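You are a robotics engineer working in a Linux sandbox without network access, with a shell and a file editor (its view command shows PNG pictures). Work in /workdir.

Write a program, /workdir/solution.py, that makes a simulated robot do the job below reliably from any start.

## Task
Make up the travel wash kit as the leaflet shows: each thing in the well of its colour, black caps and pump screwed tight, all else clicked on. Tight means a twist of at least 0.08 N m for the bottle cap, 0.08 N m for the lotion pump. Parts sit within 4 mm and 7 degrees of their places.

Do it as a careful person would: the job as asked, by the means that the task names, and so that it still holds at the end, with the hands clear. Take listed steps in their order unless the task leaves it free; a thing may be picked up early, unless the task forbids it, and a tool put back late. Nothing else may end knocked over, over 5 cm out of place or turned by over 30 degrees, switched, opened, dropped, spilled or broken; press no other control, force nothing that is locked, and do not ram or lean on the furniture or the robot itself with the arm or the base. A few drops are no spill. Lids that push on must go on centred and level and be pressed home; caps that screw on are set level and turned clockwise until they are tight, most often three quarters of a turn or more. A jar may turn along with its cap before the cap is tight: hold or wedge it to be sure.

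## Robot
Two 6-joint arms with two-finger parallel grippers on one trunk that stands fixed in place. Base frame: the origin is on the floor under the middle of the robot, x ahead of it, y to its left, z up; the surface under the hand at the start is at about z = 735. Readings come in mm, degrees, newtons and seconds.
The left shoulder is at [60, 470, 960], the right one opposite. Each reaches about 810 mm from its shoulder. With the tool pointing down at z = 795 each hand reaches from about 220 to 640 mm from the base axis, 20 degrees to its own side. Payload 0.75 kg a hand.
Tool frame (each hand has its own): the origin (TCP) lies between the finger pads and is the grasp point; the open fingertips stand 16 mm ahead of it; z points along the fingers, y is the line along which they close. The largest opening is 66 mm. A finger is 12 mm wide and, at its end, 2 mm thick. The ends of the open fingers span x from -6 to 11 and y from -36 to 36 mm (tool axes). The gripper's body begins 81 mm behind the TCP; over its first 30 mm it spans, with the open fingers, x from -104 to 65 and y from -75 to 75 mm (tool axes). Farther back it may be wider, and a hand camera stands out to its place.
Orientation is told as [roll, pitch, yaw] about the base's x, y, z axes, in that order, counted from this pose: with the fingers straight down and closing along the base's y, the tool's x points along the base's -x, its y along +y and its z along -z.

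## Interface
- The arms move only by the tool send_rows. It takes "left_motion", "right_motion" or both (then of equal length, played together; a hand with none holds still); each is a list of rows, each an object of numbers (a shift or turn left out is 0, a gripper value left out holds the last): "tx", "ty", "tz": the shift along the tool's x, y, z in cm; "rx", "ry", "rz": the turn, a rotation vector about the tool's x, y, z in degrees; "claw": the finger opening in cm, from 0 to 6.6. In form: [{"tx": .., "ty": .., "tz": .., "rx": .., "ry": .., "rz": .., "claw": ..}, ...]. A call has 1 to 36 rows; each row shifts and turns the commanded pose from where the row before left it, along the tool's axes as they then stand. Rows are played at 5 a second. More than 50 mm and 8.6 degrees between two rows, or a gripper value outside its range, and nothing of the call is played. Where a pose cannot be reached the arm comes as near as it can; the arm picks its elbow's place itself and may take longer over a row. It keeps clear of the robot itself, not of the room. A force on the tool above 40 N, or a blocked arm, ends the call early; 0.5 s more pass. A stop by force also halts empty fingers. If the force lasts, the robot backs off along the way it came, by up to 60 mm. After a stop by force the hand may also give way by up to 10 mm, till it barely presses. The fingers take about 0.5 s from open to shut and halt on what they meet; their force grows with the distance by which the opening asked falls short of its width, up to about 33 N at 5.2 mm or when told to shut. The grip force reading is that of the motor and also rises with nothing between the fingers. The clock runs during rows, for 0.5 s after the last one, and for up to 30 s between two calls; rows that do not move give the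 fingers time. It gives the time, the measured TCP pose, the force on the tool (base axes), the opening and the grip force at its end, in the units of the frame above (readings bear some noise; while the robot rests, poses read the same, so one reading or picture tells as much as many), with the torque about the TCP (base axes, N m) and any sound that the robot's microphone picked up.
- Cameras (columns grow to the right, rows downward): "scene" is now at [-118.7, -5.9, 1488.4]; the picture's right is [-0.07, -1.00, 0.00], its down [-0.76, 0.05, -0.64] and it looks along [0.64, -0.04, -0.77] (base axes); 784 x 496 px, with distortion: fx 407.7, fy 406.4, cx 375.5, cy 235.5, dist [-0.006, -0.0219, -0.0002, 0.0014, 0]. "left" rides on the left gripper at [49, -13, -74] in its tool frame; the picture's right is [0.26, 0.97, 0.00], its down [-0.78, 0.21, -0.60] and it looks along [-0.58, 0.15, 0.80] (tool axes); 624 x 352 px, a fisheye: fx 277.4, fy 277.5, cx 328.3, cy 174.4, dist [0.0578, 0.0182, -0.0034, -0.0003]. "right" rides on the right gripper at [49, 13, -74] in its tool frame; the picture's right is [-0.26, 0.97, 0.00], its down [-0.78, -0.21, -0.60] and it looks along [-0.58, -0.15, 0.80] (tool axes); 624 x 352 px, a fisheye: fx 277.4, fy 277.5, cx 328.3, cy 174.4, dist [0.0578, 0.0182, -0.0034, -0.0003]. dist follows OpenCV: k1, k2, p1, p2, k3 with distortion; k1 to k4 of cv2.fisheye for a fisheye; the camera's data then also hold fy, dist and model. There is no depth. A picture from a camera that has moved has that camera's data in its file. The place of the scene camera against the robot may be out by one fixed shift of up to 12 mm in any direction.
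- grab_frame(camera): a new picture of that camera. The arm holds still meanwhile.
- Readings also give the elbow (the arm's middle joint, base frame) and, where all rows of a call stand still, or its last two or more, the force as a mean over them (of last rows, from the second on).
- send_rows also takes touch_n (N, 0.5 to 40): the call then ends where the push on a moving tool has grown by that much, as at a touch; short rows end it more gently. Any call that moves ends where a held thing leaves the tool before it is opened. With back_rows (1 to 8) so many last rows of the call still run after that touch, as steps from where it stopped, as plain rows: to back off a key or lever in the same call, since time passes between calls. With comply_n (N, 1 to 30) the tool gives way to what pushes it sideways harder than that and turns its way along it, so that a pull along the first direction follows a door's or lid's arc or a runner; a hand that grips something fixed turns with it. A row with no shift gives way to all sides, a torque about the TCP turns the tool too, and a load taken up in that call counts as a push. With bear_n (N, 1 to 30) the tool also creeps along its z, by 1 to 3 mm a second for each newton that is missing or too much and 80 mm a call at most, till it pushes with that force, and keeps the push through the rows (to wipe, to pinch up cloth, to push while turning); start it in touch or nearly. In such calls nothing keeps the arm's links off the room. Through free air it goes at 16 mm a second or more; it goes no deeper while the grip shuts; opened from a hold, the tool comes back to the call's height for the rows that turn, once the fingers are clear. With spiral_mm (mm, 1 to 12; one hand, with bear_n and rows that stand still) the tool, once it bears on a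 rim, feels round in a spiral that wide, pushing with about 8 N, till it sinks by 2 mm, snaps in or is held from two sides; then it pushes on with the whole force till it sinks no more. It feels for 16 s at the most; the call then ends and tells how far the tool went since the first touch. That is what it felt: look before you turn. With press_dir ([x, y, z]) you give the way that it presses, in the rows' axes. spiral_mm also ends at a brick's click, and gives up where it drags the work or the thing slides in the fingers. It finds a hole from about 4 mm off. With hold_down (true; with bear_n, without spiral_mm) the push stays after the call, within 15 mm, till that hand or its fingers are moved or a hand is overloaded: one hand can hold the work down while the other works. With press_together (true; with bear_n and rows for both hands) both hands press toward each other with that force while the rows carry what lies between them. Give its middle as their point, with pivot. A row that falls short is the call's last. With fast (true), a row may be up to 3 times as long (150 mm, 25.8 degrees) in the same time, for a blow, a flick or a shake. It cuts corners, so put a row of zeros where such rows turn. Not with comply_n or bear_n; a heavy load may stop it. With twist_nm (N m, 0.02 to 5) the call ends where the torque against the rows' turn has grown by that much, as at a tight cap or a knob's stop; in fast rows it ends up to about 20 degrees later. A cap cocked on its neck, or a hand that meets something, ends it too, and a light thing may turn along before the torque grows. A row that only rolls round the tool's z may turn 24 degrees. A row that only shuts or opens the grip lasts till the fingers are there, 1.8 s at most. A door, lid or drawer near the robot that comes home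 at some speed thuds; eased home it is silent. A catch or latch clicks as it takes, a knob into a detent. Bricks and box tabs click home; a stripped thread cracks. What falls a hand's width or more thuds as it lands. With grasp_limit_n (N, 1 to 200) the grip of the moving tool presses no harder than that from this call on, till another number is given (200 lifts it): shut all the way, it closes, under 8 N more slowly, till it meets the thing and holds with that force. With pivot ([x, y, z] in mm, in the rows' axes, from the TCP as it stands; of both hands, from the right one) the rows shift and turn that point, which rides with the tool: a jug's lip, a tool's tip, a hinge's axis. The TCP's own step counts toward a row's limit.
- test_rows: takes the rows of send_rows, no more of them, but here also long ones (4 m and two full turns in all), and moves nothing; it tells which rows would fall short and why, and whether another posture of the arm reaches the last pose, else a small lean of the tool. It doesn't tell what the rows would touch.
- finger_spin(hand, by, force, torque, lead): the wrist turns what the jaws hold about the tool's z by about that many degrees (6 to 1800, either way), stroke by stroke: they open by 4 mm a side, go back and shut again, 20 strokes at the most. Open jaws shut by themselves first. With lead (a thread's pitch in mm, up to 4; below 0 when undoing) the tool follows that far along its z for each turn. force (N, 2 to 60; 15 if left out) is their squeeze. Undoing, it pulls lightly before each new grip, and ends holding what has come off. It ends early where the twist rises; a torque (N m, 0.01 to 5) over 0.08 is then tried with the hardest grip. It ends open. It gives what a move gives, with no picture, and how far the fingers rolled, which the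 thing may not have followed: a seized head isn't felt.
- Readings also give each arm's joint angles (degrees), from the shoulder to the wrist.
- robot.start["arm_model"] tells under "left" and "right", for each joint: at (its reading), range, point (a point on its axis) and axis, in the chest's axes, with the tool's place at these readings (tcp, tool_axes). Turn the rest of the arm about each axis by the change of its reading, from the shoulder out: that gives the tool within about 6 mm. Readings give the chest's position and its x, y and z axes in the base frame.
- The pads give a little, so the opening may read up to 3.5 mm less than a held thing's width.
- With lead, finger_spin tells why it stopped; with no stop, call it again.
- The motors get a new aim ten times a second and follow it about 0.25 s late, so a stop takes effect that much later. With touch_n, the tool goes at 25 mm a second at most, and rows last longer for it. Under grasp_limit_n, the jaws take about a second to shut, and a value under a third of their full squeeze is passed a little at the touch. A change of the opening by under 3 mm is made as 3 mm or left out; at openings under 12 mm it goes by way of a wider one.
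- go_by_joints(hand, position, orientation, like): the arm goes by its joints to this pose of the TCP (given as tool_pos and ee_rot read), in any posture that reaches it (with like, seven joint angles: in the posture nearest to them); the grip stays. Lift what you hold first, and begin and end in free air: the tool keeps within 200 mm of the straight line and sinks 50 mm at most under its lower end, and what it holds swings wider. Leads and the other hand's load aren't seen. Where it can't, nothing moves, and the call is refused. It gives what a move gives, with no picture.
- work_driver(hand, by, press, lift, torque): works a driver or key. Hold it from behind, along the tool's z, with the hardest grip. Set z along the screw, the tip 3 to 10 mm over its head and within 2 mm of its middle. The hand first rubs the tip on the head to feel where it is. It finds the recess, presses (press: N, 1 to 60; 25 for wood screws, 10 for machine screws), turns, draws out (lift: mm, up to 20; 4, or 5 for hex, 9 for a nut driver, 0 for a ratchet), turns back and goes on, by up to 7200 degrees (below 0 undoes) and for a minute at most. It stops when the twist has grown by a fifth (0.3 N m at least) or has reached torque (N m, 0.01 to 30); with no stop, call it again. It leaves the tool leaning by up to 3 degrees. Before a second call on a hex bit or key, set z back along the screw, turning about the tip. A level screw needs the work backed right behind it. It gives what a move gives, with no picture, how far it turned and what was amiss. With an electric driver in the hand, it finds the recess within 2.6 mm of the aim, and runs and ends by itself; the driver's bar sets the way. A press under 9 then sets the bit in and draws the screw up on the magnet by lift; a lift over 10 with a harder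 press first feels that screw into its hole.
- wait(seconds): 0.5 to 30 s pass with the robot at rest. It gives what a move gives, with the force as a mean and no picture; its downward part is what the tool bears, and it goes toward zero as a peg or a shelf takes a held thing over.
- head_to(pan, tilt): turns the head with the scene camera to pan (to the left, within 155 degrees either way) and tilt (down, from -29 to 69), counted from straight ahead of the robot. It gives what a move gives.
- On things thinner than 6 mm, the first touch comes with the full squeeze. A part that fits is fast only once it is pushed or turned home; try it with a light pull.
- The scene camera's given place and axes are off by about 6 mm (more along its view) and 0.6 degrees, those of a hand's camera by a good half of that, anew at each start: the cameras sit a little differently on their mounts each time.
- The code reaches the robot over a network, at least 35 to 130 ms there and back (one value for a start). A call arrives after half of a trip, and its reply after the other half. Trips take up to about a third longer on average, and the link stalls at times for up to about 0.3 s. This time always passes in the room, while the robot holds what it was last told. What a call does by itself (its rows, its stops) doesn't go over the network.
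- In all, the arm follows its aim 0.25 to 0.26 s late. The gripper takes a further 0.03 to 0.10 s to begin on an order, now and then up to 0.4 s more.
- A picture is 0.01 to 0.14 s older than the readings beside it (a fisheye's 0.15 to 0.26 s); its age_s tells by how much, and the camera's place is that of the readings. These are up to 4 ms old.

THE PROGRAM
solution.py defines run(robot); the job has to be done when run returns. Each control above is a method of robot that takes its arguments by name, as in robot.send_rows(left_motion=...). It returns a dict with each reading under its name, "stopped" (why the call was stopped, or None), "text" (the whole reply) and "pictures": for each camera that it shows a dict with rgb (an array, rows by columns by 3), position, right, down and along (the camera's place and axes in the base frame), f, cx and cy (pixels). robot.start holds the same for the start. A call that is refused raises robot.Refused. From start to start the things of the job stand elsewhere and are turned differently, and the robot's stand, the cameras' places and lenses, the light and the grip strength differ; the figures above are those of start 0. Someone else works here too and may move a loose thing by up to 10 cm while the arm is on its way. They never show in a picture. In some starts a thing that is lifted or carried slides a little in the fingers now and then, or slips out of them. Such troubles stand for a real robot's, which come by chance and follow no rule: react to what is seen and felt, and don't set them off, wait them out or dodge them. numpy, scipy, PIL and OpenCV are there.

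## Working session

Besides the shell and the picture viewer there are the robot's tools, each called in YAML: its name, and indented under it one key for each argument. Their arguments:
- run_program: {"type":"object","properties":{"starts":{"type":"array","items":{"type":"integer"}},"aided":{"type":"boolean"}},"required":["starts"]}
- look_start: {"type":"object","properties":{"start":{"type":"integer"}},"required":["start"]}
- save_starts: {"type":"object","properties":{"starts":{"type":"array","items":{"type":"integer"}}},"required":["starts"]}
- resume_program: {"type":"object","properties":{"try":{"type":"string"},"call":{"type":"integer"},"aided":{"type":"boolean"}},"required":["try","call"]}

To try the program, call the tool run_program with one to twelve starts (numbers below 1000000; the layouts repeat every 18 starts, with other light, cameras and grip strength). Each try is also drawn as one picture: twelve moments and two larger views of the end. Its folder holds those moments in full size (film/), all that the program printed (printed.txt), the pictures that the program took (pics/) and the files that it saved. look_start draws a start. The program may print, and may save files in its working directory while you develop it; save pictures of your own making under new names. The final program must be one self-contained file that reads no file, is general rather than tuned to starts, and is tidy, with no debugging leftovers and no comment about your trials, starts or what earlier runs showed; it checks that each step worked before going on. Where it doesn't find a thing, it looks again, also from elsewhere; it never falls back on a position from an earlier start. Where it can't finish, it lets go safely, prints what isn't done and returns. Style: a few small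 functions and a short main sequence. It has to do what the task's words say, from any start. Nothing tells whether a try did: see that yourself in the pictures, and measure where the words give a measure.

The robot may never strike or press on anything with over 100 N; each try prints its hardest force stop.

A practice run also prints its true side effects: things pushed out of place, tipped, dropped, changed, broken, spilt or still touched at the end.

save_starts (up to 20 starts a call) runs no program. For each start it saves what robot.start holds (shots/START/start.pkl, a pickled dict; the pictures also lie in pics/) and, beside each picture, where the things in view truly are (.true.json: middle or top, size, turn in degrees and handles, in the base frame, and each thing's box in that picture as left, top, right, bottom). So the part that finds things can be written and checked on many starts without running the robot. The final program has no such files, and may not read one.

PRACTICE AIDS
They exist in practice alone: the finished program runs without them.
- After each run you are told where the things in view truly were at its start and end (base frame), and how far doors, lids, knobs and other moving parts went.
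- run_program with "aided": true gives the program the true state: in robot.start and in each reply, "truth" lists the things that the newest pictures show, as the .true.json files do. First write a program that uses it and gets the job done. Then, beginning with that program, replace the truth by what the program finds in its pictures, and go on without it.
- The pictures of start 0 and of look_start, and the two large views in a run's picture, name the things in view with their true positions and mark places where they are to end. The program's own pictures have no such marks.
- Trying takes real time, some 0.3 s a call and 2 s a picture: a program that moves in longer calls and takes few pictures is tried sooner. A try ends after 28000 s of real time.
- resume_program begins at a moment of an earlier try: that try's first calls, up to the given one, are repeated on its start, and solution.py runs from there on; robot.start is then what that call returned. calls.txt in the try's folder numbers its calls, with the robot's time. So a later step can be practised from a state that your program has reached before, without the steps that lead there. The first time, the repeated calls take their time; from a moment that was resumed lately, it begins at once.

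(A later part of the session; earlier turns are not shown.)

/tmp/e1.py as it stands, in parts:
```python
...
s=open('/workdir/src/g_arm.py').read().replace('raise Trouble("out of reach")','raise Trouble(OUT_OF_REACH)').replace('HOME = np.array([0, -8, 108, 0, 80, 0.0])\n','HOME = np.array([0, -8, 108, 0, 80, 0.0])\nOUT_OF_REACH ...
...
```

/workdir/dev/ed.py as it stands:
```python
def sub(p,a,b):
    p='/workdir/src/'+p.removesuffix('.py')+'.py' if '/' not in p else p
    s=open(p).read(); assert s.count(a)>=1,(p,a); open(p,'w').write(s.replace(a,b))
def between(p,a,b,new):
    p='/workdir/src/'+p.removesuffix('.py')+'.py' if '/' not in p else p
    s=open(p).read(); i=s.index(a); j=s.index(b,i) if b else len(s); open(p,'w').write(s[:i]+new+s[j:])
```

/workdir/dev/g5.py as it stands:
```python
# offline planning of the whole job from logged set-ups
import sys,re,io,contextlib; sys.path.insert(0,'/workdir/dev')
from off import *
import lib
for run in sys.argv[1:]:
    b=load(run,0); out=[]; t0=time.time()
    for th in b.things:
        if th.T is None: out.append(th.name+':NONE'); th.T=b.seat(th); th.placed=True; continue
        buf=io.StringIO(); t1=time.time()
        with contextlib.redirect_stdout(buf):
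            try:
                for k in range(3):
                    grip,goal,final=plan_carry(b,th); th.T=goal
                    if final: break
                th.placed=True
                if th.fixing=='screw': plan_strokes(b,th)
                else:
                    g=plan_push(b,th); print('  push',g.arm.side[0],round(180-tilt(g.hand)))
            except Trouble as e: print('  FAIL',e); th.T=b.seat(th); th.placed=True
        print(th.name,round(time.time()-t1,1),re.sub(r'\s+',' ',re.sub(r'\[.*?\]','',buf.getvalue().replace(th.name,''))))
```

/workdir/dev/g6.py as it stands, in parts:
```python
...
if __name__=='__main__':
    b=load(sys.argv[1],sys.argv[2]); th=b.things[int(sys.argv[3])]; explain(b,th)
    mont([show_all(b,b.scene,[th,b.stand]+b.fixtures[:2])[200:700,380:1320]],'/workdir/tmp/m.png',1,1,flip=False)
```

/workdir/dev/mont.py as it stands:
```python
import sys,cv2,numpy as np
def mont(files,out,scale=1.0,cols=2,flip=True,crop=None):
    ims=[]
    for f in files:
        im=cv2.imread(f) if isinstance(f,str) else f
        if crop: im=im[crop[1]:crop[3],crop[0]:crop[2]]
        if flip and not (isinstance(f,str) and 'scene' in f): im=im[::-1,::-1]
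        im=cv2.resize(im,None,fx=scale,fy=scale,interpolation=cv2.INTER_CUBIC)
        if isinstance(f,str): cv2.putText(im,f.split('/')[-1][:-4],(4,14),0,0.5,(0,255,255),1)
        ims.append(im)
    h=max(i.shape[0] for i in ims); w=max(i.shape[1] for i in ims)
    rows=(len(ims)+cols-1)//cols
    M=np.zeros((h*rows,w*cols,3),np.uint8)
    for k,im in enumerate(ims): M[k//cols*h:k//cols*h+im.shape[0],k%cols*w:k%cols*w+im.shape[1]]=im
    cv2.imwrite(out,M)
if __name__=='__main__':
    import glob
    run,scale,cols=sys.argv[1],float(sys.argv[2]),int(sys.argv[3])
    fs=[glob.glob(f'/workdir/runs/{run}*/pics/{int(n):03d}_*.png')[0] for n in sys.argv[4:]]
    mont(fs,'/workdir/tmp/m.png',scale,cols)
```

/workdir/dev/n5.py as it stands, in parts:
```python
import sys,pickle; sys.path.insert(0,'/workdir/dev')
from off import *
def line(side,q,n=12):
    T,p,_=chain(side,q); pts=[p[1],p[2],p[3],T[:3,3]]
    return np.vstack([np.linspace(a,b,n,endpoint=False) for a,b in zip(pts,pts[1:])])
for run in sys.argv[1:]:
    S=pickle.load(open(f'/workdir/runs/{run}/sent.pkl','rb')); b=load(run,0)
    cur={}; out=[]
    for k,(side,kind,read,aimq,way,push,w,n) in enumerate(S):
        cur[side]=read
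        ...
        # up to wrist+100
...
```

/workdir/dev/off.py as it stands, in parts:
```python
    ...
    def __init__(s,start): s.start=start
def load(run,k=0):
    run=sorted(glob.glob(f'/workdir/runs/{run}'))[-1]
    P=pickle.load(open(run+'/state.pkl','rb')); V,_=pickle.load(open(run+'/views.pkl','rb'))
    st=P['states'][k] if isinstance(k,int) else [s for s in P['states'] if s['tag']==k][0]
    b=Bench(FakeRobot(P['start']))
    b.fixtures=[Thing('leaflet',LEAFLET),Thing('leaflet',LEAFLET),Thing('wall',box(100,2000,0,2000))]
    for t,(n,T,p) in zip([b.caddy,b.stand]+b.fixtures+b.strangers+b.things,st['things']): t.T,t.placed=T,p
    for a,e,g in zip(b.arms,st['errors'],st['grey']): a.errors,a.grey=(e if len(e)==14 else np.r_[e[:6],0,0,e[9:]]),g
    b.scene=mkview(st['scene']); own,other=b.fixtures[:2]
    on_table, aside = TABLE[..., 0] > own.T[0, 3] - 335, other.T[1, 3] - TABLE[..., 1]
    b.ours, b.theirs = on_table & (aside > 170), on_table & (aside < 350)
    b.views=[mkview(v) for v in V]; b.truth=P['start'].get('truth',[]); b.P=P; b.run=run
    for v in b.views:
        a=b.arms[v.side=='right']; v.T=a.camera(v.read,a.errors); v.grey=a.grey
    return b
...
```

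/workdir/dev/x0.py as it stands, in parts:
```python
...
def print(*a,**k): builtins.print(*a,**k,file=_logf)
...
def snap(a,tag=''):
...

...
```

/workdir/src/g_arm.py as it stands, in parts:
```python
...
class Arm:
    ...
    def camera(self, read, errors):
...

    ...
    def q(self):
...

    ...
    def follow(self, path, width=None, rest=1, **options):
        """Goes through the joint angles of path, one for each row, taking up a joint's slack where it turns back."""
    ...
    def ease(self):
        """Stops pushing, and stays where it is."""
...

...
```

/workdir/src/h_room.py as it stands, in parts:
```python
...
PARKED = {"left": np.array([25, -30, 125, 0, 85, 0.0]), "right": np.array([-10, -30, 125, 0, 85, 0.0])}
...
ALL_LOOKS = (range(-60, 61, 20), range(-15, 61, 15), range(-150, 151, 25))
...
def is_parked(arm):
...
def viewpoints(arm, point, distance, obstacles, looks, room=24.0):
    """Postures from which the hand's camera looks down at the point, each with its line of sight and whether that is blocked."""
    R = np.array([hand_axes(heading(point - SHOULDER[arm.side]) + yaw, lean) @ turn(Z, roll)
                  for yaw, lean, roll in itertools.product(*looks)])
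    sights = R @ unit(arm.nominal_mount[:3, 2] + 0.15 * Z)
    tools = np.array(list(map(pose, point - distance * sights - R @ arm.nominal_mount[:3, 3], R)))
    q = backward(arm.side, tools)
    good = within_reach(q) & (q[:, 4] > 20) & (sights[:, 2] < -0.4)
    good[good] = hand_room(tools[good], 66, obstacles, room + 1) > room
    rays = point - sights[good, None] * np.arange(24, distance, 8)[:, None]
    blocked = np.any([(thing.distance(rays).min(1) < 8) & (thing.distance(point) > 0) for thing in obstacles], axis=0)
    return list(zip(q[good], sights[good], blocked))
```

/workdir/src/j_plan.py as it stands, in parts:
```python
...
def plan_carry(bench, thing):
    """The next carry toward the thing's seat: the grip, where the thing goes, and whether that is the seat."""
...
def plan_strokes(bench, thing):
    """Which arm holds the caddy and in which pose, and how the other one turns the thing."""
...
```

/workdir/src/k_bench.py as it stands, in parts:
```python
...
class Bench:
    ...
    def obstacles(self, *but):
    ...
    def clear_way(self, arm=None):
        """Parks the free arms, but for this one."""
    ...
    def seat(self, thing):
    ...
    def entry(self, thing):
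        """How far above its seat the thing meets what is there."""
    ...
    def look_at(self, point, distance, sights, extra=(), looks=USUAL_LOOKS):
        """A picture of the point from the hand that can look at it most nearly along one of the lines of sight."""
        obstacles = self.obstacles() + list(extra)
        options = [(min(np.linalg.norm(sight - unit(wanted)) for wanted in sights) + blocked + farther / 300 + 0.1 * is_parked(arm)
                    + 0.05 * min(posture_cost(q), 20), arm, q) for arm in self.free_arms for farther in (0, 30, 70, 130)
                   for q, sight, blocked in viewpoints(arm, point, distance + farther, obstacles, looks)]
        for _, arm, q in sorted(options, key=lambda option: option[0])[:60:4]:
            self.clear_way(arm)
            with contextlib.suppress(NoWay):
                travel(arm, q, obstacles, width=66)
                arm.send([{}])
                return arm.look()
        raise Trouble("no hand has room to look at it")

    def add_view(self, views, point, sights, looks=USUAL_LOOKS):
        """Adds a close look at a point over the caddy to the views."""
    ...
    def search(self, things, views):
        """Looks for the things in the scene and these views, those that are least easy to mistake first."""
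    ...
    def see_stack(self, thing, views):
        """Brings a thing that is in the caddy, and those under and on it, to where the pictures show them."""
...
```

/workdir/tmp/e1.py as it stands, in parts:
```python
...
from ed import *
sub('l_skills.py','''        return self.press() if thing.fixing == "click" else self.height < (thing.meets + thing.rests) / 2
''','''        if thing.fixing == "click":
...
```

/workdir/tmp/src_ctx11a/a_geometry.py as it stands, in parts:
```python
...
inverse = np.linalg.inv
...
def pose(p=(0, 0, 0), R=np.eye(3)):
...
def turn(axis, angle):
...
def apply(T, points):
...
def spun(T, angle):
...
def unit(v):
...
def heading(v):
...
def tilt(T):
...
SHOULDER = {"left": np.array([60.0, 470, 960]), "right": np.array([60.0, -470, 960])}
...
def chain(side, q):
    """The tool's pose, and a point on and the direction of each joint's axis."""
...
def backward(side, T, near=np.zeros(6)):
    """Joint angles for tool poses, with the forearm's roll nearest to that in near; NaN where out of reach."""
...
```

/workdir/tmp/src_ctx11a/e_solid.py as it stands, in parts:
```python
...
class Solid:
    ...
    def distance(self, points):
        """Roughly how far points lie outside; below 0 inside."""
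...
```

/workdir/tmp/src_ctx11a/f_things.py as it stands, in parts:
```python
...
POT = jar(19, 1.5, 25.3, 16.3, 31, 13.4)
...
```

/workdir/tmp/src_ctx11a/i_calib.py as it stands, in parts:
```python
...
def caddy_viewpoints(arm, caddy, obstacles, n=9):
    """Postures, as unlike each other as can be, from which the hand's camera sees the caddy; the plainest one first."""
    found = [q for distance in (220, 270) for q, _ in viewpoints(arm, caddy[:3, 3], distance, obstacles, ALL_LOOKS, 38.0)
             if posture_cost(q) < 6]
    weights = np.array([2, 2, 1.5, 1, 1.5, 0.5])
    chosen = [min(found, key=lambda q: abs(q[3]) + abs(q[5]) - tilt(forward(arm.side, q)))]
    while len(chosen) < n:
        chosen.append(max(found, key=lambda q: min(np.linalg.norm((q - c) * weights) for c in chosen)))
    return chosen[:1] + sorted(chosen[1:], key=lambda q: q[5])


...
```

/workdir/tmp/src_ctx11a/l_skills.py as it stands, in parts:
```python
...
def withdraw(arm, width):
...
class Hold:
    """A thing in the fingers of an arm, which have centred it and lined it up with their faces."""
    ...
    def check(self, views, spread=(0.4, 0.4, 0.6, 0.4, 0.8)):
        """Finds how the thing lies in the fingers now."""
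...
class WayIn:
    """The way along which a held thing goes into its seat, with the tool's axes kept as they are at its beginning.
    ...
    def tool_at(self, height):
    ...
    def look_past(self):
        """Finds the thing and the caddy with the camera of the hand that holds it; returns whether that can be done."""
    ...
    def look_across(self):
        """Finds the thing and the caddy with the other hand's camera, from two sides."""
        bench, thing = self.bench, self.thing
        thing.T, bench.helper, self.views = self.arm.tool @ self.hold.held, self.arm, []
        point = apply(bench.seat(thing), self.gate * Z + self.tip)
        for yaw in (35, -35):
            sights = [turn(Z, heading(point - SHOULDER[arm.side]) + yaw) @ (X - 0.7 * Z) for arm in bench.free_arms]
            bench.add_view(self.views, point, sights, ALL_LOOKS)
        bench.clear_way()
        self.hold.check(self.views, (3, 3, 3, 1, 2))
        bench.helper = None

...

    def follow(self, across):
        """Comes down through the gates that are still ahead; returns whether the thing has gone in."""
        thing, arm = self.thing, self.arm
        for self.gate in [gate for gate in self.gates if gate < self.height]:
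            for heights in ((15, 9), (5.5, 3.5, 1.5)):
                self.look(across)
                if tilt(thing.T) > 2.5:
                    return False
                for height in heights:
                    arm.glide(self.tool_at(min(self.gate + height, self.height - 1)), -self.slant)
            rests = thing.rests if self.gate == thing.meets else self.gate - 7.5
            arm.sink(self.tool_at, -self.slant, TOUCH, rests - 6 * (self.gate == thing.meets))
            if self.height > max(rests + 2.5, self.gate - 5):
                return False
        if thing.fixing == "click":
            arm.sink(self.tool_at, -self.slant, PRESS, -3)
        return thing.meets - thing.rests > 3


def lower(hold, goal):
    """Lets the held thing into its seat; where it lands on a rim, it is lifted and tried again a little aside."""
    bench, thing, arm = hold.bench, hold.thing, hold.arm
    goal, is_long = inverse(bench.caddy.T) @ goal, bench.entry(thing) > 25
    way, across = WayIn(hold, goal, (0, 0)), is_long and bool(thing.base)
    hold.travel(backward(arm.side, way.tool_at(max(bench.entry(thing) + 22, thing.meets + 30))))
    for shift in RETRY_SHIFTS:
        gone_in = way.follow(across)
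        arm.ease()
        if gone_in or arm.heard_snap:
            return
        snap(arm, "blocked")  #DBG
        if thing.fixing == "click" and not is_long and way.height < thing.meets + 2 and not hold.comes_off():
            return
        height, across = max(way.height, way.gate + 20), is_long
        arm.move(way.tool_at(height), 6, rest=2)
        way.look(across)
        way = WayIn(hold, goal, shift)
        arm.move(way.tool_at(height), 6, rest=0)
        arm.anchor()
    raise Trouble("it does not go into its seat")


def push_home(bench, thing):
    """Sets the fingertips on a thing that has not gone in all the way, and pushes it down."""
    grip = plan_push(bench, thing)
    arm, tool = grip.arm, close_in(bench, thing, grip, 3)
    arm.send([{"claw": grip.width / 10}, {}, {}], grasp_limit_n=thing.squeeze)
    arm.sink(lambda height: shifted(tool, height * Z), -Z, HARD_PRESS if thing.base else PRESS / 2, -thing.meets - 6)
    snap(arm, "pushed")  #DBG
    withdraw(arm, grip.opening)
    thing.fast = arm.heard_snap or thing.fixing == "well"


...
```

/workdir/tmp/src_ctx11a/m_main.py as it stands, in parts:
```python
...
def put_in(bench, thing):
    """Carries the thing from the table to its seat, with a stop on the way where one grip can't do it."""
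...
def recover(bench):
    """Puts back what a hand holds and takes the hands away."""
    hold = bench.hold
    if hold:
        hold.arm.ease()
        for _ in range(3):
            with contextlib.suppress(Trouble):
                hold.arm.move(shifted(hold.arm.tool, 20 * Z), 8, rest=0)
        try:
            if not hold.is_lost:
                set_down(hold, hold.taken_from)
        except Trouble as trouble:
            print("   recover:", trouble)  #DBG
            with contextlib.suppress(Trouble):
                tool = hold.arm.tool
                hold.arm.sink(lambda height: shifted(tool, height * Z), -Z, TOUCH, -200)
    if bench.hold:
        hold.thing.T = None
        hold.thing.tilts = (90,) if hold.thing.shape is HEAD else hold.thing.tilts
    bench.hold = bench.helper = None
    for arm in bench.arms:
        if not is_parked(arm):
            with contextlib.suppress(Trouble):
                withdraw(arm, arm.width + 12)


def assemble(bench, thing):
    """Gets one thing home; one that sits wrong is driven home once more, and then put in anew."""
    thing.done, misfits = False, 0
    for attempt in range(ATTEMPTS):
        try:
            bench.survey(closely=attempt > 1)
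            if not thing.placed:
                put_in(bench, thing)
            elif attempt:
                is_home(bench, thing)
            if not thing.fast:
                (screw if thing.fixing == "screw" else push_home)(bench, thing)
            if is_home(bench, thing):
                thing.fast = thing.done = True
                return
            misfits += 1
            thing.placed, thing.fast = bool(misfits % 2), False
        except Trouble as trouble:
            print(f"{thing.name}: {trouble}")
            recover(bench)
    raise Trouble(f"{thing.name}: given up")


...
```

```bash
cd /workdir && python3 - <<'EOF'
import sys; sys.path.insert(0,'dev')
from ed import *
sub('i_calib','for q, _ in viewpoints','for q, *_ in viewpoints')
sub('h_room','each with its line of sight and whether that is blocked.','each with its line of sight and how many things are in it.')
sub('h_room','''    blocked = np.any([(thing.distance(rays).min(1) < 8) & (thing.distance(point) > 0) for thing in obstacles], axis=0)
    return list(zip(q[good], sights[good], blocked))''','''    hiding = sum((thing.distance(rays).min(1) < 8) & (thing.distance(point) > 0) for thing in obstacles)
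    return list(zip(q[good], sights[good], hiding))''')
sub('k_bench','+ blocked + farther / 300 + 0.1 * is_parked(arm)','+ 0.8 * hiding + farther / 300 + 0.1 * is_parked(arm)')
sub('k_bench','for q, sight, blocked in','for q, sight, hiding in')
between('l_skills','        for yaw in (35, -35):','    def follow(self, across)','''        yaws = [0.35 * heading(point - SHOULDER[arm.side]) for arm in bench.free_arms]
        for _ in range(2):
            bench.add_view(self.views, point, [turn(Z, yaw) @ (X - 0.7 * Z) for yaw in yaws], ALL_LOOKS)
            yaws = heading(point - self.views[-1].eye) + np.array([-80, 80])
        bench.clear_way()
        self.hold.check(self.views, (3, 3, 3, 1, 2))

    def look(self, across):
        if across or not self.look_past():
            self.look_across()
        if self.thing.base:
            self.bench.see_stack(self.thing.base, self.views)
        self.bench.helper = None

''')
sub('l_skills','''        height, across = max(way.height, way.gate + 20), is_long
''','''        height, across = max(way.height, way.gate + 20), across or is_long and way.height < way.gate + 5
''')
sub('l_skills','''    snap(arm, "pushed")  #DBG
    withdraw(arm, grip.opening)''','''    snap(arm, "pushed")  #DBG
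    withdraw(arm, grip.width if thing.shape is POT or thing.square else grip.opening)''')
sub('m_main','''        hold.arm.ease()
        for _ in range(3):''','''        hold.arm.ease()
        with contextlib.suppress(Trouble):
            bench.clear_way(hold.arm)
        bench.helper = None
        for _ in range(3):''')
sub('m_main','''            if not thing.placed:
                put_in(bench, thing)
            elif attempt:
''','''            if thing.T is None and attempt > 1:  # it may have fallen into its place
                thing.placed, thing.T = True, bench.seat(thing)
            if not thing.placed:
                put_in(bench, thing)
            elif not thing.fast:
''')
EOF
cat dev/lib.py | head -30; cat dev/build.py
```

```text
import glob, pickle, sys, time, json
for _f in sorted(glob.glob('/workdir/src/*.py')): exec(compile(open(_f).read(), _f, 'exec'))
sys.path.insert(0,'/workdir/dev')
from mont import mont
np.set_printoptions(precision=2, suppress=True, linewidth=200)
def reading_pose(side, r):
    return pose(r[side+'_tool_pos'], Rotation.from_euler('xyz', r[side+'_ee_rot'], degrees=True).as_matrix() @ DOWN)
def reading_q(side, r):
    q=np.delete(np.array(r[side+'_joint angles']),2)*([-1,1,1,-1,1,-1] if side=='left' else 1)
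    return q
def truth_caddy(truth):
    t=[t for t in truth if 'caddy' in t['name']][0]
    return pose(np.array(t['centre'])+[0,0,16],turn(Z,t['yaw']))
def mkview(d):
    v=View.__new__(View); v.__dict__.update(d)
    if v.rgb.ndim==1: v.rgb,v.clear=cv2.imdecode(v.rgb,1),cv2.imdecode(v.clear,0)
    v.rgb=v.rgb.astype(np.float32); v.clear=v.clear.astype(np.float32); return v
def survey_data(S):
    run=sorted(glob.glob(f'/workdir/runs/02[1-9]_start{S}/data.pkl'))[-1][:-9]
    D=pickle.load(open(run+'/data.pkl','rb')); V,_=pickle.load(open(run+'/views.pkl','rb')); D['views']=[mkview(v) for v in V]; return D
def sv(S):
    D=pickle.load(open(f'/workdir/tmp/sv{S}.pkl','rb')); D['views']=[mkview(v) for v in D['views']]; return D
def reg_scene(D,k=1,C=None):
    v=View(D['scene'][k][0])
    G=search_caddy(v,pose([480,0,767],turn(Z,-90)),220,range(-20,21,4),(1,))
    T,share,n=fit_caddy(v,G,(8,8,8,.6,.6,3),(4,3,2,2)); v.T=(D['caddy'] if C is None else C)@inverse(T)@v.T; return v
def overlay(v,edges,scale=2,colour=(255,0,0),im=None):
    if im is None: im=cv2.resize(np.clip((v.rgb[...,::-1]/255)**.8*255,0,255).astype(np.uint8),None,fx=scale,fy=scale,interpolation=cv2.INTER_CUBIC)
    for u in v.pixels(edges[:,0])*scale+(scale-1)/2: cv2.circle(im,(int(u[0]*16),int(u[1]*16)),12,colour,-1,cv2.LINE_AA,4)
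    return im
import glob,sys
parts=[open(f).read().rstrip('\n') for f in sorted(glob.glob('/workdir/src/*.py'))]+[open('/workdir/dev/'+f+'.py').read() for f in sys.argv[1:] if f!='final']
s='\n\n\n'.join(parts)+'\n'
if 'final' in sys.argv: s=''.join(l for l in s.splitlines(True) if '#DBG' not in l)
compile(s,'solution.py','exec'); open('/workdir/solution.py','w').write(s); print(len(s.splitlines()),'lines')
```

```bash
cd /workdir && python3 - <<'EOF'
import sys; sys.path.insert(0,'dev')
from ed import *
sub('l_skills','withdraw(arm, grip.width if thing.shape is POT or thing.square else grip.opening)','withdraw(arm, grip.opening if thing.base else grip.width)')
EOF
cat > dev/g7.py <<'EOF'
# offline kinematic dry run with spotter views
import sys,re,io,contextlib; sys.path.insert(0,'/workdir/dev')
from off import *
import lib, types
def line(side,q,n=12):
    T,p,_=chain(side,q); pts=[p[1],p[2],p[3],T[:3,3]]
    return np.vstack([np.linspace(a,b,n,endpoint=False) for a,b in zip(pts,pts[1:])])[:31]
G=[999]
def follow(s,path,width=None,rest=1,**o):
    other=[a for a in b.arms if a is not s][0]; L=line(other.side,other.read)
    for q in path: G[0]=min(G[0],np.linalg.norm(line(s.side,q)[:,None]-L,axis=2).min())
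    s.read=np.array(path[-1]); s.width=s.width if width is None else width
Arm.follow=follow; Arm.anchor=lambda s,q=None:None; Arm.send=lambda s,r,**o:None
def look(s): T=s.camera(s.read,s.errors); return types.SimpleNamespace(T=T,eye=T[:3,3])
Arm.look=look
Bench.see_caddy=lambda *a,**k:True; Hold.check=lambda *a,**k:None
for run in sys.argv[1:]:
    b=load(run,0); out=[]; t0=time.time()
    for a in b.arms: a.errors=a.errors*0; a.read=PARKED[a.side].copy()
    for th in b.things:
        if th.T is None: out.append(th.name+':NONE'); th.T=b.seat(th); th.placed=True; continue
        buf=io.StringIO(); t1=time.time(); info=''
        with contextlib.redirect_stdout(buf):
            try:
                for k in range(3):
                    grip,goal,final=plan_carry(b,th); th.T=goal
                    if final: break
                if b.entry(th)>25:
                    arm=grip.arm; arm.read=backward(arm.side,goal@grip.hand); arm.width=grip.width
                    hold=Hold(b,th,grip); way=WayIn(hold,inverse(b.caddy.T)@goal,(0,0))
                    for way.gate in way.gates:
                        arm.read=backward(arm.side,way.tool_at(way.gate+9)); G[0]=999
                        way.look_across(); p=apply(b.seat(th),way.gate*Z+way.tip); obs=b.obstacles()
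                        S=[unit(p-v.eye) for v in way.views]
                        hid=[','.join(o.name[:6] for o in obs if o.distance(p)>0 and o.distance(p-s*np.arange(24,185,8)[:,None]).min()<0) for s in S]
                        info+=f" {arm.side[0]}{180-tilt(grip.hand):.0f} sep{abs(heading(S[0])-heading(S[1])):.0f} d{np.linalg.norm(p-way.views[0].eye):.0f},{np.linalg.norm(p-way.views[1].eye):.0f}"+(f" GAP{G[0]:.0f}" if G[0]<175 else '')+(f" HID{hid}" if any(hid) else '')
                        b.helper=None
                    arm.read=PARKED[arm.side].copy(); th.T=goal
                th.placed=True
                if th.fixing=='screw': plan_strokes(b,th); info+=' m'+buf.getvalue().split()[-1]
            except Trouble as e: info+=f' FAIL {e}'; th.T=b.seat(th); th.placed=True; b.helper=None
            for a in b.arms: a.read=PARKED[a.side].copy()
        sp=[float(x) for x in re.findall(r'spare (-?[\d.]+)',buf.getvalue())]
        if sp and min(sp)<-2: info+=f' SPARE{min(sp)}'
        if info and (th.base or re.search('[A-Z]',info) or min(map(int,re.findall(r'sep(\d+)',info)))<45): out.append(th.name.split()[-1][:6]+info)
    print(run[-2:],round(time.time()-t0),' | '.join(out),flush=True)
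EOF
(python3 dev/g7.py 030_start{74,75,76,77,79,81,86,87,88} > tmp/a.txt 2>&1 &  python3 dev/g7.py 030_start{89,90,91} 028_start{60,62,64,65,66,67} > tmp/b.txt 2>&1; wait); cat tmp/a.txt tmp/b.txt
```

```text
Still running in the background as job /tmp/bash_jobs.1000/a7f8e1bb36c9 (pid 4147).
```

```bash
cd /workdir && cat tmp/a.txt tmp/b.txt; top -bn1 | head -12 | tail -6
```

```text
74 24 bottle l36 sep82 d215,185 SPARE-5.3 | bottle r12 sep78 d215,315 HID['', 'condit'] SPARE-13.8 | bottle r12 sep39 d255,215 HID['', 'lotion'] | pump r48 sep81 d185,185 r48 sep81 d185,215 m1.26 | cap m0.9 | cap m1.22 | balm r12 sep41 d255,255 | cover r78 sep69 d255,185
89 32 bottle l30 sep82 d185,185 SPARE-4.1 | bottle r42 sep89 d215,215 HID['condit', 'condit'] | bottle r24 sep76 d215,255 HID['', 'lotion'] SPARE-3.5 | pump r66 sep84 d315,185 r66 sep69 d255,215 m1.14 | cap m1.13 | cap m0.78 | cover r84 sep74 d185,185
90 21 bottle l48 sep79 d185,185 HID['shampo', ''] SPARE-7.1 | bottle r18 sep77 d255,315 HID['condit', 'condit'] | bottle r6 sep38 d255,255 HID['lotion', ''] SPARE-3.8 | pump r66 sep87 d255,185 r66 sep76 d255,185 m1.25 | cap m1.08 | cap m1.19 | cover r84 sep72 d185,185
  PID USER      PR  NI    VIRT    RES    SHR S  %CPU  %MEM     TIME+ COMMAND
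 4152 agent     20   0 1977192   1.5g   9752 R  99.4  37.7   3:26.96 python3.13
 2241 root      20   0   19688  12032   3496 S   5.0   0.3   4:14.49 python3.13
    1 root      10 -10   65988  13648   9976 S   0.0   0.3   0:39.00 process_a+
    2 root      20   0       0      0      0 S   0.0   0.0   0:00.00 kthreadd
    3 root      20   0       0      0      0 S   0.0   0.0   0:00.00 pool_work+
```

```bash
cd /workdir && kill -- -$(cat /tmp/bash_jobs.1000/a7f8e1bb36c9/pid); sed -i 's/^def load(run,k=0):/def load(run,k=0,views=True):/; s/b.views=\[mkview(v) for v in V\]/b.views=[mkview(v) for v in V if views]/' dev/off.py && sed -i 's/b=load(run,0)/b=load(run,0,False)/' dev/g7.py dev/g5.py dev/n5.py && sed -i 's/b=load(sys.argv\[1\],sys.argv\[2\])/b=load(sys.argv[1],sys.argv[2],False)/' dev/g6.py && export OMP_NUM_THREADS=1 OPENBLAS_NUM_THREADS=1 && (timeout 500 python3 dev/g7.py 030_start{75,76,77,79,81,86,87,88} > tmp/a.txt 2>&1 &  timeout 500 python3 dev/g7.py 030_start91 028_start{60,62,64,65,66,67} > tmp/b.txt 2>&1; wait); cat tmp/a.txt tmp/b.txt
```

```text
75 57 bottle l30 sep78 d315,255 HID['shampo', 'shampo'] | bottle l36 sep77 d215,215 HID['condit', 'condit'] SPARE-3.3 | pump r66 sep81 d215,185 r66 sep79 d215,215 m1.16 | cap m1.07 | cap m0.89 | cover l72 sep80 d255,185
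76 23 bottle l24 sep64 d315,255 HID['shampo', ''] | bottle l48 sep72 d315,255 HID['condit', 'condit'] | bottle r24 sep76 d215,255 HID['', 'lotion'] SPARE-4.2 | pump r72 sep81 d215,185 r72 sep72 d185,215 m1.1 | cap m1.14 | cap m0.77 | cover r72 sep90 d315,185
77 46 bottle l30 sep62 d315,255 HID['condit', ''] | bottle r42 sep97 d215,215 HID['lotion', 'lotion'] | pump r78 sep72 d185,185 r78 sep79 d255,185 m0.96 | cap m1.23 | cap m1.06 | balm r12 sep91 d255,315 SPARE-10.1 | cover r54 sep74 d315,185
79 49 bottle l24 sep78 d315,255 HID['shampo', 'shampo'] | bottle r36 sep89 d215,215 HID['', 'condit'] | bottle r18 sep83 d255,315 HID['', 'lotion'] | pump r66 sep81 d215,185 r66 sep72 d185,215 m1.16 | cap m1.15 | cap m0.92 | cover r78 sep73 d315,185
81 20 bottle l42 sep79 d315,255 HID['shampo', ''] | bottle r12 sep91 d255,315 HID['', 'condit'] | bottle r0 sep39 d315,255 HID['', 'lotion'] | pump r66 sep79 d215,185 r66 sep75 d255,185 m1.25 | cap m0.98 | cap m1.21 | handle l36 sep79 d315,215 SPARE-3.5 | balm r12 sep29 d255,255 | cover r72 sep70 d215,185
86 25 bottle l18 sep51 d255,215 SPARE-6.6 | bottle r18 sep84 d215,315 HID['', 'condit'] SPARE-3.6 | bottle r0 sep36 d255,255 HID['lotion', ''] SPARE-7.2 | pump r66 sep73 d215,185 r66 sep74 d255,215 m1.25 SPARE-6.0 | cap m1.19 | cap m1.17 | cover r78 sep62 d185,185
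87 35 bottle r36 sep50 d255,315 HID['', 'condit'] | bottle r24 sep39 d255,315 HID['', 'lotion'] | pump r72 sep47 d255,215 r72 sep52 d255,255 m1.12 | cap m0.27 | cap m0.78 | cover r72 sep52 d255,185
88 30 bottle l24 sep64 d315,255 HID['shampo', ''] | bottle r42 sep100 d215,185 HID['condit', 'condit'] | bottle r24 sep76 d215,255 HID['', 'lotion'] SPARE-3.2 | pump r72 sep82 d215,185 r72 sep72 d185,215 m1.13 | cap m1.14 | cap m0.76 | cover r96 sep72 d185,185
91 16 bottle l42 sep0 d255,255 | bottle r36 sep78 d315,255 HID['condit', 'condit'] | bottle r42 sep58 d315,255 HID['lotion', 'lotion'] | pump r66 sep79 d215,215 r66 sep70 d185,215 m1.15 | cap m0.97 | cap m0.87 | balm r12 sep87 d255,315 SPARE-3.5 | cover r90 sep61 d215,185
60 32 bottle l24 sep70 d315,255 SPARE-7.1 | bottle r24 sep78 d255,255 HID['', 'lotion'] SPARE-4.7 | pump r78 sep84 d215,185 r78 sep79 d215,185 m1.11 | cap m1.13 | cap m0.66 | balm r18 sep41 d255,255 SPARE-6.2 | cover r90 sep67 d185,185
62 38 bottle r42 sep81 d315,185 HID['shampo', 'shampo'] SPARE-6.5 | bottle r42 sep76 d185,215 HID['condit', 'condit'] | pump r66 sep81 d255,215 r66 sep69 d255,215 m1.23 | cap m0.72 | cap m1.15 | handle r6 sep87 d255,315 SPARE-8.5 | cover r72 sep56 d215,185
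64 52 bottle l24 sep64 d315,255 HID['shampo', ''] | bottle l42 sep0 d255,255 | bottle r30 sep78 d255,215 HID['', 'lotion'] | pump r78 sep83 d215,185 r78 sep70 d215,185 m1.09 | cap m1.15 | cap m0.78 | balm l36 sep82 d255,185 GAP175 SPARE-14.2 | cover r84 sep73 d185,185
65 24 bottle l54 sep0 d255,255 | bottle r30 sep58 d315,315 HID['condit', 'condit'] | bottle r24 sep76 d215,255 HID['', 'lotion'] | pump r66 sep81 d315,215 r66 sep70 d255,215 m1.18 | cap m0.8 | cap m1.0 | cover r78 sep72 d315,185
66 50 bottle r36 sep78 d315,255 HID['condit', 'condit'] | bottle r24 sep76 d215,255 HID['', 'lotion'] | pump r72 sep72 d215,185 r72 sep64 d215,215 m1.14 | cap m1.08 | cap m0.78 | handle l30 sep78 d255,215 SPARE-7.6 | cover r78 sep72 d315,185
67 24 bottle r24 sep64 d315,255 HID['shampo', ''] | bottle r30 sep96 d215,215 HID['', 'condit'] | bottle r6 sep36 d255,255 | pump r66 sep53 d215,255 r66 sep52 d255,255 m1.23 | cap m0.72 | cap m1.18 | balm r12 sep41 d255,255 | cover r78 sep54 d215,185
```

```bash
cd /workdir && sed -i 's/& (thing.distance(point) > 0) for/\& (thing.distance(point) > 15) for/' src/h_room.py && cat > /tmp/f.py <<'EOF'
import sys,io,contextlib; sys.path.insert(0,'/workdir/dev')
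from off import *
import lib
def line(side,q,n=12):
    T,p,_=chain(side,q); pts=[p[1],p[2],p[3],T[:3,3]]
    return np.vstack([np.linspace(a,b,n,endpoint=False) for a,b in zip(pts,pts[1:])])[:31]
A=lib.arm_at
for run in sys.argv[1:]:
    b=load(run,0,False); out=[]
    for th in b.things[:8]:
        th.T=b.seat(th); th.placed=True
        if th.fixing!='screw': continue
        for r in (100,0):
            lib.arm_at=A if r else (lambda *a:A(*a)[1:])
            buf=io.StringIO()
            with contextlib.redirect_stdout(buf): helper,tool,grip,first,span=plan_strokes(b,th)
            L=line(helper.side,backward(helper.side,tool))
            D=np.min([np.linalg.norm(line(grip.arm.side,backward(grip.arm.side,spun(pose(th.T[:3,3]),first-a)@grip.hand))[:,None]-L,axis=2) for a in range(0,span+1,6)],0)
            out.append(f"{buf.getvalue().split()[-1]}/{D.min():.0f}{tuple(map(int,np.unravel_index(D.argmin(),D.shape))) if D.min()<176 else ''}")
        out.append('|')
    print(run[-2:],*out,flush=True)
EOF
export OMP_NUM_THREADS=1 OPENBLAS_NUM_THREADS=1 && (timeout 500 python3 /tmp/f.py 030_start{74,75,76,77,79,81,86,87,88} > tmp/a.txt 2>&1 &  timeout 500 python3 /tmp/f.py 030_start{89,90,91} 028_start{60,62,64,65,66,67} > tmp/b.txt 2>&1; wait); cat tmp/a.txt tmp/b.txt
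```

```text
74 1.26/216 1.26/216 | 0.9/198 0.9/198 | 1.22/236 1.22/236 |
75 1.16/199 1.16/199 | 1.07/218 1.07/218 | 0.89/214 0.89/214 |
76 1.1/223 1.1/223 | 1.14/203 1.14/203 | 0.77/202 0.77/202 |
77 0.96/191 0.96/191 | 1.23/221 1.23/221 | 1.06/215 1.06/215 |
79 1.16/216 1.16/216 | 1.15/197 1.15/197 | 0.92/217 0.92/217 |
81 1.25/216 1.25/216 | 0.98/225 0.98/225 | 1.21/235 1.21/235 |
86 1.25/213 1.25/213 | 1.19/200 1.19/200 | 1.17/226 1.17/226 |
87 1.12/207 1.12/207 | 0.27/176 0.27/176 | 0.78/192 0.78/192 |
88 1.13/227 1.13/227 | 1.14/223 1.14/223 | 0.76/207 0.76/207 |
89 1.14/227 1.14/227 | 1.13/203 1.13/203 | 0.78/209 0.78/209 |
90 1.25/213 1.25/213 | 1.08/193 1.08/193 | 1.19/228 1.19/228 |
91 1.15/211 1.15/211 | 0.97/179 0.97/179 | 0.87/217 0.87/217 |
60 1.11/198 1.11/198 | 1.13/219 1.13/219 | 0.66/202 0.66/202 |
62 1.23/205 1.23/205 | 0.72/205 0.72/205 | 1.15/216 1.15/216 |
64 1.09/223 1.09/223 | 1.15/222 1.15/222 | 0.78/215 0.78/215 |
65 1.18/228 1.18/228 | 0.8/196 0.8/196 | 1.0/215 1.0/215 |
66 1.14/205 1.14/205 | 1.08/191 1.08/191 | 0.78/181 0.78/181 |
67 1.23/241 1.23/241 | 0.72/187 0.72/187 | 1.18/225 1.18/225 |
```

```bash
cd /workdir && grep -n -B12 -A8 "stopped in row" runs/030_start90/log.txt | grep -v "\^o" | cut -c1-210; grep -h "hardest" runs/030_*/printed.txt
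```

```text
671-      glide miss [ 0.17 -0.07 -0.05] drift [-1.03 -0.33 -1.39] [ 1.  1. -1. -1. -1.  1.]
672-      glide miss [ 0.47 -0.06  0.73] drift [-0.7  -0.38 -0.88] [ 1.  1. -1.  1. -1.  1.]
673-      see bottle cap [ 2.16 -1.26 -0.76] [0.09 0.33 0.  ] 0.91 77
675-      glide miss [-1.35  0.27 -1.73] drift [-1.64 -0.19 -2.09] [ 1.  1. -1. -1. -1.  1.]
676-      glide miss [ 0.15 -1.7   0.78] drift [-1.54 -1.37 -1.54] [ 1.  1. -1. -1. -1.  1.]
677-   stroke 30 t 1150.5 p [497.95  -1.68 838.9 ] err [ 0.19  1.   -2.85] [0.38 0.17 0.12] F [  9.2 -13.7  -4.3] M [0.2  0.06 0.11] w 43.0 0.1 
678-      see bottle cap [ 0.19  0.41 -0.09] [0. 0. 0.] 0.91 78
680-      glide miss [-0.75  0.35 -0.78] drift [-2.06 -1.13 -2.09] [ 1.  1. -1. -1. -1.  1.]
681-   gripped t 1157.1 p [497.21  -4.22 841.21] err [-0.23 -0.04 -0.45] [ 0.    0.32 -0.26] F [-9.81 13.61  1.93] M [0.07 0.06 0.02] w 26.6 33.1 
682-   stroke 96 t 1162.8 p [502.38  -1.49 840.61] err [ 0.71 -1.12 -0.25] [-0.12  0.29  0.24] F [-12.5   9.5   9. ] M [-0.18 -0.23  0.18] w 26.6 32.7 
683:      TEXT 690 stopped in row 1 (right hand): the force on the tool passed its limit at 42 N (the readings are from after the stop); the commanded pose is now the measured one
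684-      left 744 False
685-      see bottle cap [ 0.22 -0.59  0.33] [0. 0. 0.] 0.93 80
687-      glide miss [ 0.79 -0.52  2.69] drift [-1.51 -1.5  -0.21] [ 1.  1. -1. -1.  1.  1.]
688-   gripped t 1172.6 p [498.56  -5.49 843.97] err [ 0.9  -0.72  2.79] [-0.49  0.38 -0.01] F [-3.66  4.45  2.13] M [0.21 0.2  0.15] w 26.6 33.2 
689-   stroke 96 t 1178.3 p [501.13  -2.73 843.12] err [-0.76 -1.77  2.73] [-0.81  0.47  0.43] F [-14.4   8.3   9.6] M [ 0.01 -0.05  0.15] w 26.6 33.0 
690-      left 648 False
691-      see bottle cap [ 0.12  0.17 -0.  ] [0. 0. 0.] 0.91 77
--
1354-   down 0.0 t 2089.9 p [433.4  -33.11 811.03] err [1.24 1.29 0.26] [-0.11  0.36  0.1 ] F [-6.6 -7.7  3.4] M [-0.06 -0.03  0.03] w 0.0 25.8 
1355-   down 0.5 t 2090.8 p [433.6  -32.21 811.06] err [1.43 2.19 0.29] [0.05 0.21 0.09] F [2.4 1.9 5.9] M [-0.22  0.24  0.01] w 0.0 25.7 
1356-   down 1.3 t 2092.0 p [433.7  -33.   810.48] err [ 1.53  1.4  -0.29] [ 0.16 -0.07  0.09] F [ 7.8  8.2 10.1] M [-0.1   0.02  0.  ] w 0.0 25.7 
1357-   down 2.0 t 2093.2 p [433.09 -34.58 810.1 ] err [ 0.93 -0.18 -0.67] [ 0.16 -0.39  0.18] F [10.7 10.  13.1] M [-0.28  0.19 -0.04] w 0.0 25.2 
1358-   down 3.0 t 2094.3 p [433.3  -35.19 810.  ] err [ 1.13 -0.78 -0.78] [ 0.16 -0.39  0.08] F [ 5.9  4.6 11.3] M [ 0.04 -0.33 -0.01] w 0.0 25.7 
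1359-   down 4.3 t 2095.5 p [433.59 -36.68 809.28] err [ 1.43 -2.28 -1.5 ] [-0.02 -0.46  0.08] F [ 8.7  6.7 16.6] M [-0.15  0.06  0.  ] w 0.0 26.3 
1360-   down 5.5 t 2096.7 p [436.7  -40.   807.11] err [ 4.53 -5.59 -3.66] [-0.53 -0.53 -0.22] F [ -6.8 -15.4  14.1] M [ 0.12 -0.25  0.03] w 0.0 25.5 
1361-   down 5.7 t 2098.1 p [437.38 -40.2  806.27] err [ 5.22 -5.79 -4.5 ] [-0.87 -0.43 -0.61] F [ -8.5 -18.7  17.9] M [ 0.11 -0.19  0.02] w 0.0 25.9 
1362-   down 6.9 t 2099.2 p [437.88 -39.8  806.34] err [ 5.71 -5.4  -4.43] [-1.04 -0.27 -0.71] F [-10.8 -23.3  22.9] M [-0.04 -0.35  0.04] w 0.0 25.4 
1363-   down 8.7 t 2100.6 p [437.87 -39.9  806.21] err [ 5.71 -5.5  -4.56] [-1.28 -0.13 -1.1 ] F [-10.6 -24.   25.4] M [ 0.01 -0.25 -0.06] w 0.0 25.5 
1364-   down 10.4 t 2102.0 p [437.86 -40.2  806.01] err [ 5.7  -5.79 -4.76] [-1.34 -0.26 -1.11] F [ 3.7 -7.9 29.8] M [-0.51  0.23 -0.04] w 0.0 25.9 
1365-   down 12.0 t 2103.3 p [437.96 -40.29 805.82] err [ 5.8  -5.89 -4.95] [-1.31 -0.35 -1.11] F [ -4.7 -17.7  33.1] M [-0.19 -0.41  0.05] w 0.0 25.5 
1366:      TEXT 1341 stopped in row 4 (right hand): the force on the tool passed its limit at 40 N (the readings are from after the stop); the commanded pose is now the measured one
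1367:   down 13.6 t 2104.8 p [439.96 -40.1  806.83] err [ 7.79 -5.7  -3.95] [-1.4  -0.7  -1.01] F [ 2.4  1.1 -0.4] M [ 0.19 -0.24  0.06] w 0.0 0.0 stopped in row 4 (right hand): the force on the tool passed its
1368-      #o 229 pushed
1369-   travel right share 0/0 spare 1.0 needed 25.0 rows 22
1370-      caddy [-0.44  0.25 -0.33] [-0.03 -0.01 -0.03] 0.98 187
1371-      see night cream pot [-0.1   0.05 -0.01] [ 0.03 -0.09  0.  ] 0.4 6
1373-      see pot lid [-0.37  0.51 -0.7 ] [ 0.39 -0.62 -0.  ] 0.98 137
1375-   INSPECT pot lid True [-0.37  0.51 -0.7 ] 0.2
```

```bash
cd /workdir && python3 dev/build.py x0 x11 && python3 -c "
import ast,sys
src=open('solution.py').read(); ns={}
import os; os.chdir('/tmp'); exec(compile(src,'s','exec'),ns); print('ok')
import builtins
t=ast.parse(src); names={n.id for n in ast.walk(t) if isinstance(n,ast.Name) and isinstance(n.ctx,ast.Load)}
st={n.id for n in ast.walk(t) if isinstance(n,ast.Name) and isinstance(n.ctx,ast.Store)}|{a.arg for n in ast.walk(t) if isinstance(n,ast.arguments) for a in n.args+n.kwonlyargs+[x for x in (n.vararg,n.kwarg) if x]}|{n.name for n in ast.walk(t) if isinstance(n,(ast.FunctionDef,ast.ExceptHandler))}
print(names-st-set(ns)-set(dir(builtins)))"; df -h /workdir | tail -1
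```

```text
2145 lines
ok
{'prepare', 'traceback'}
/dev/vda        252G  5.3G   76G   7% /
```

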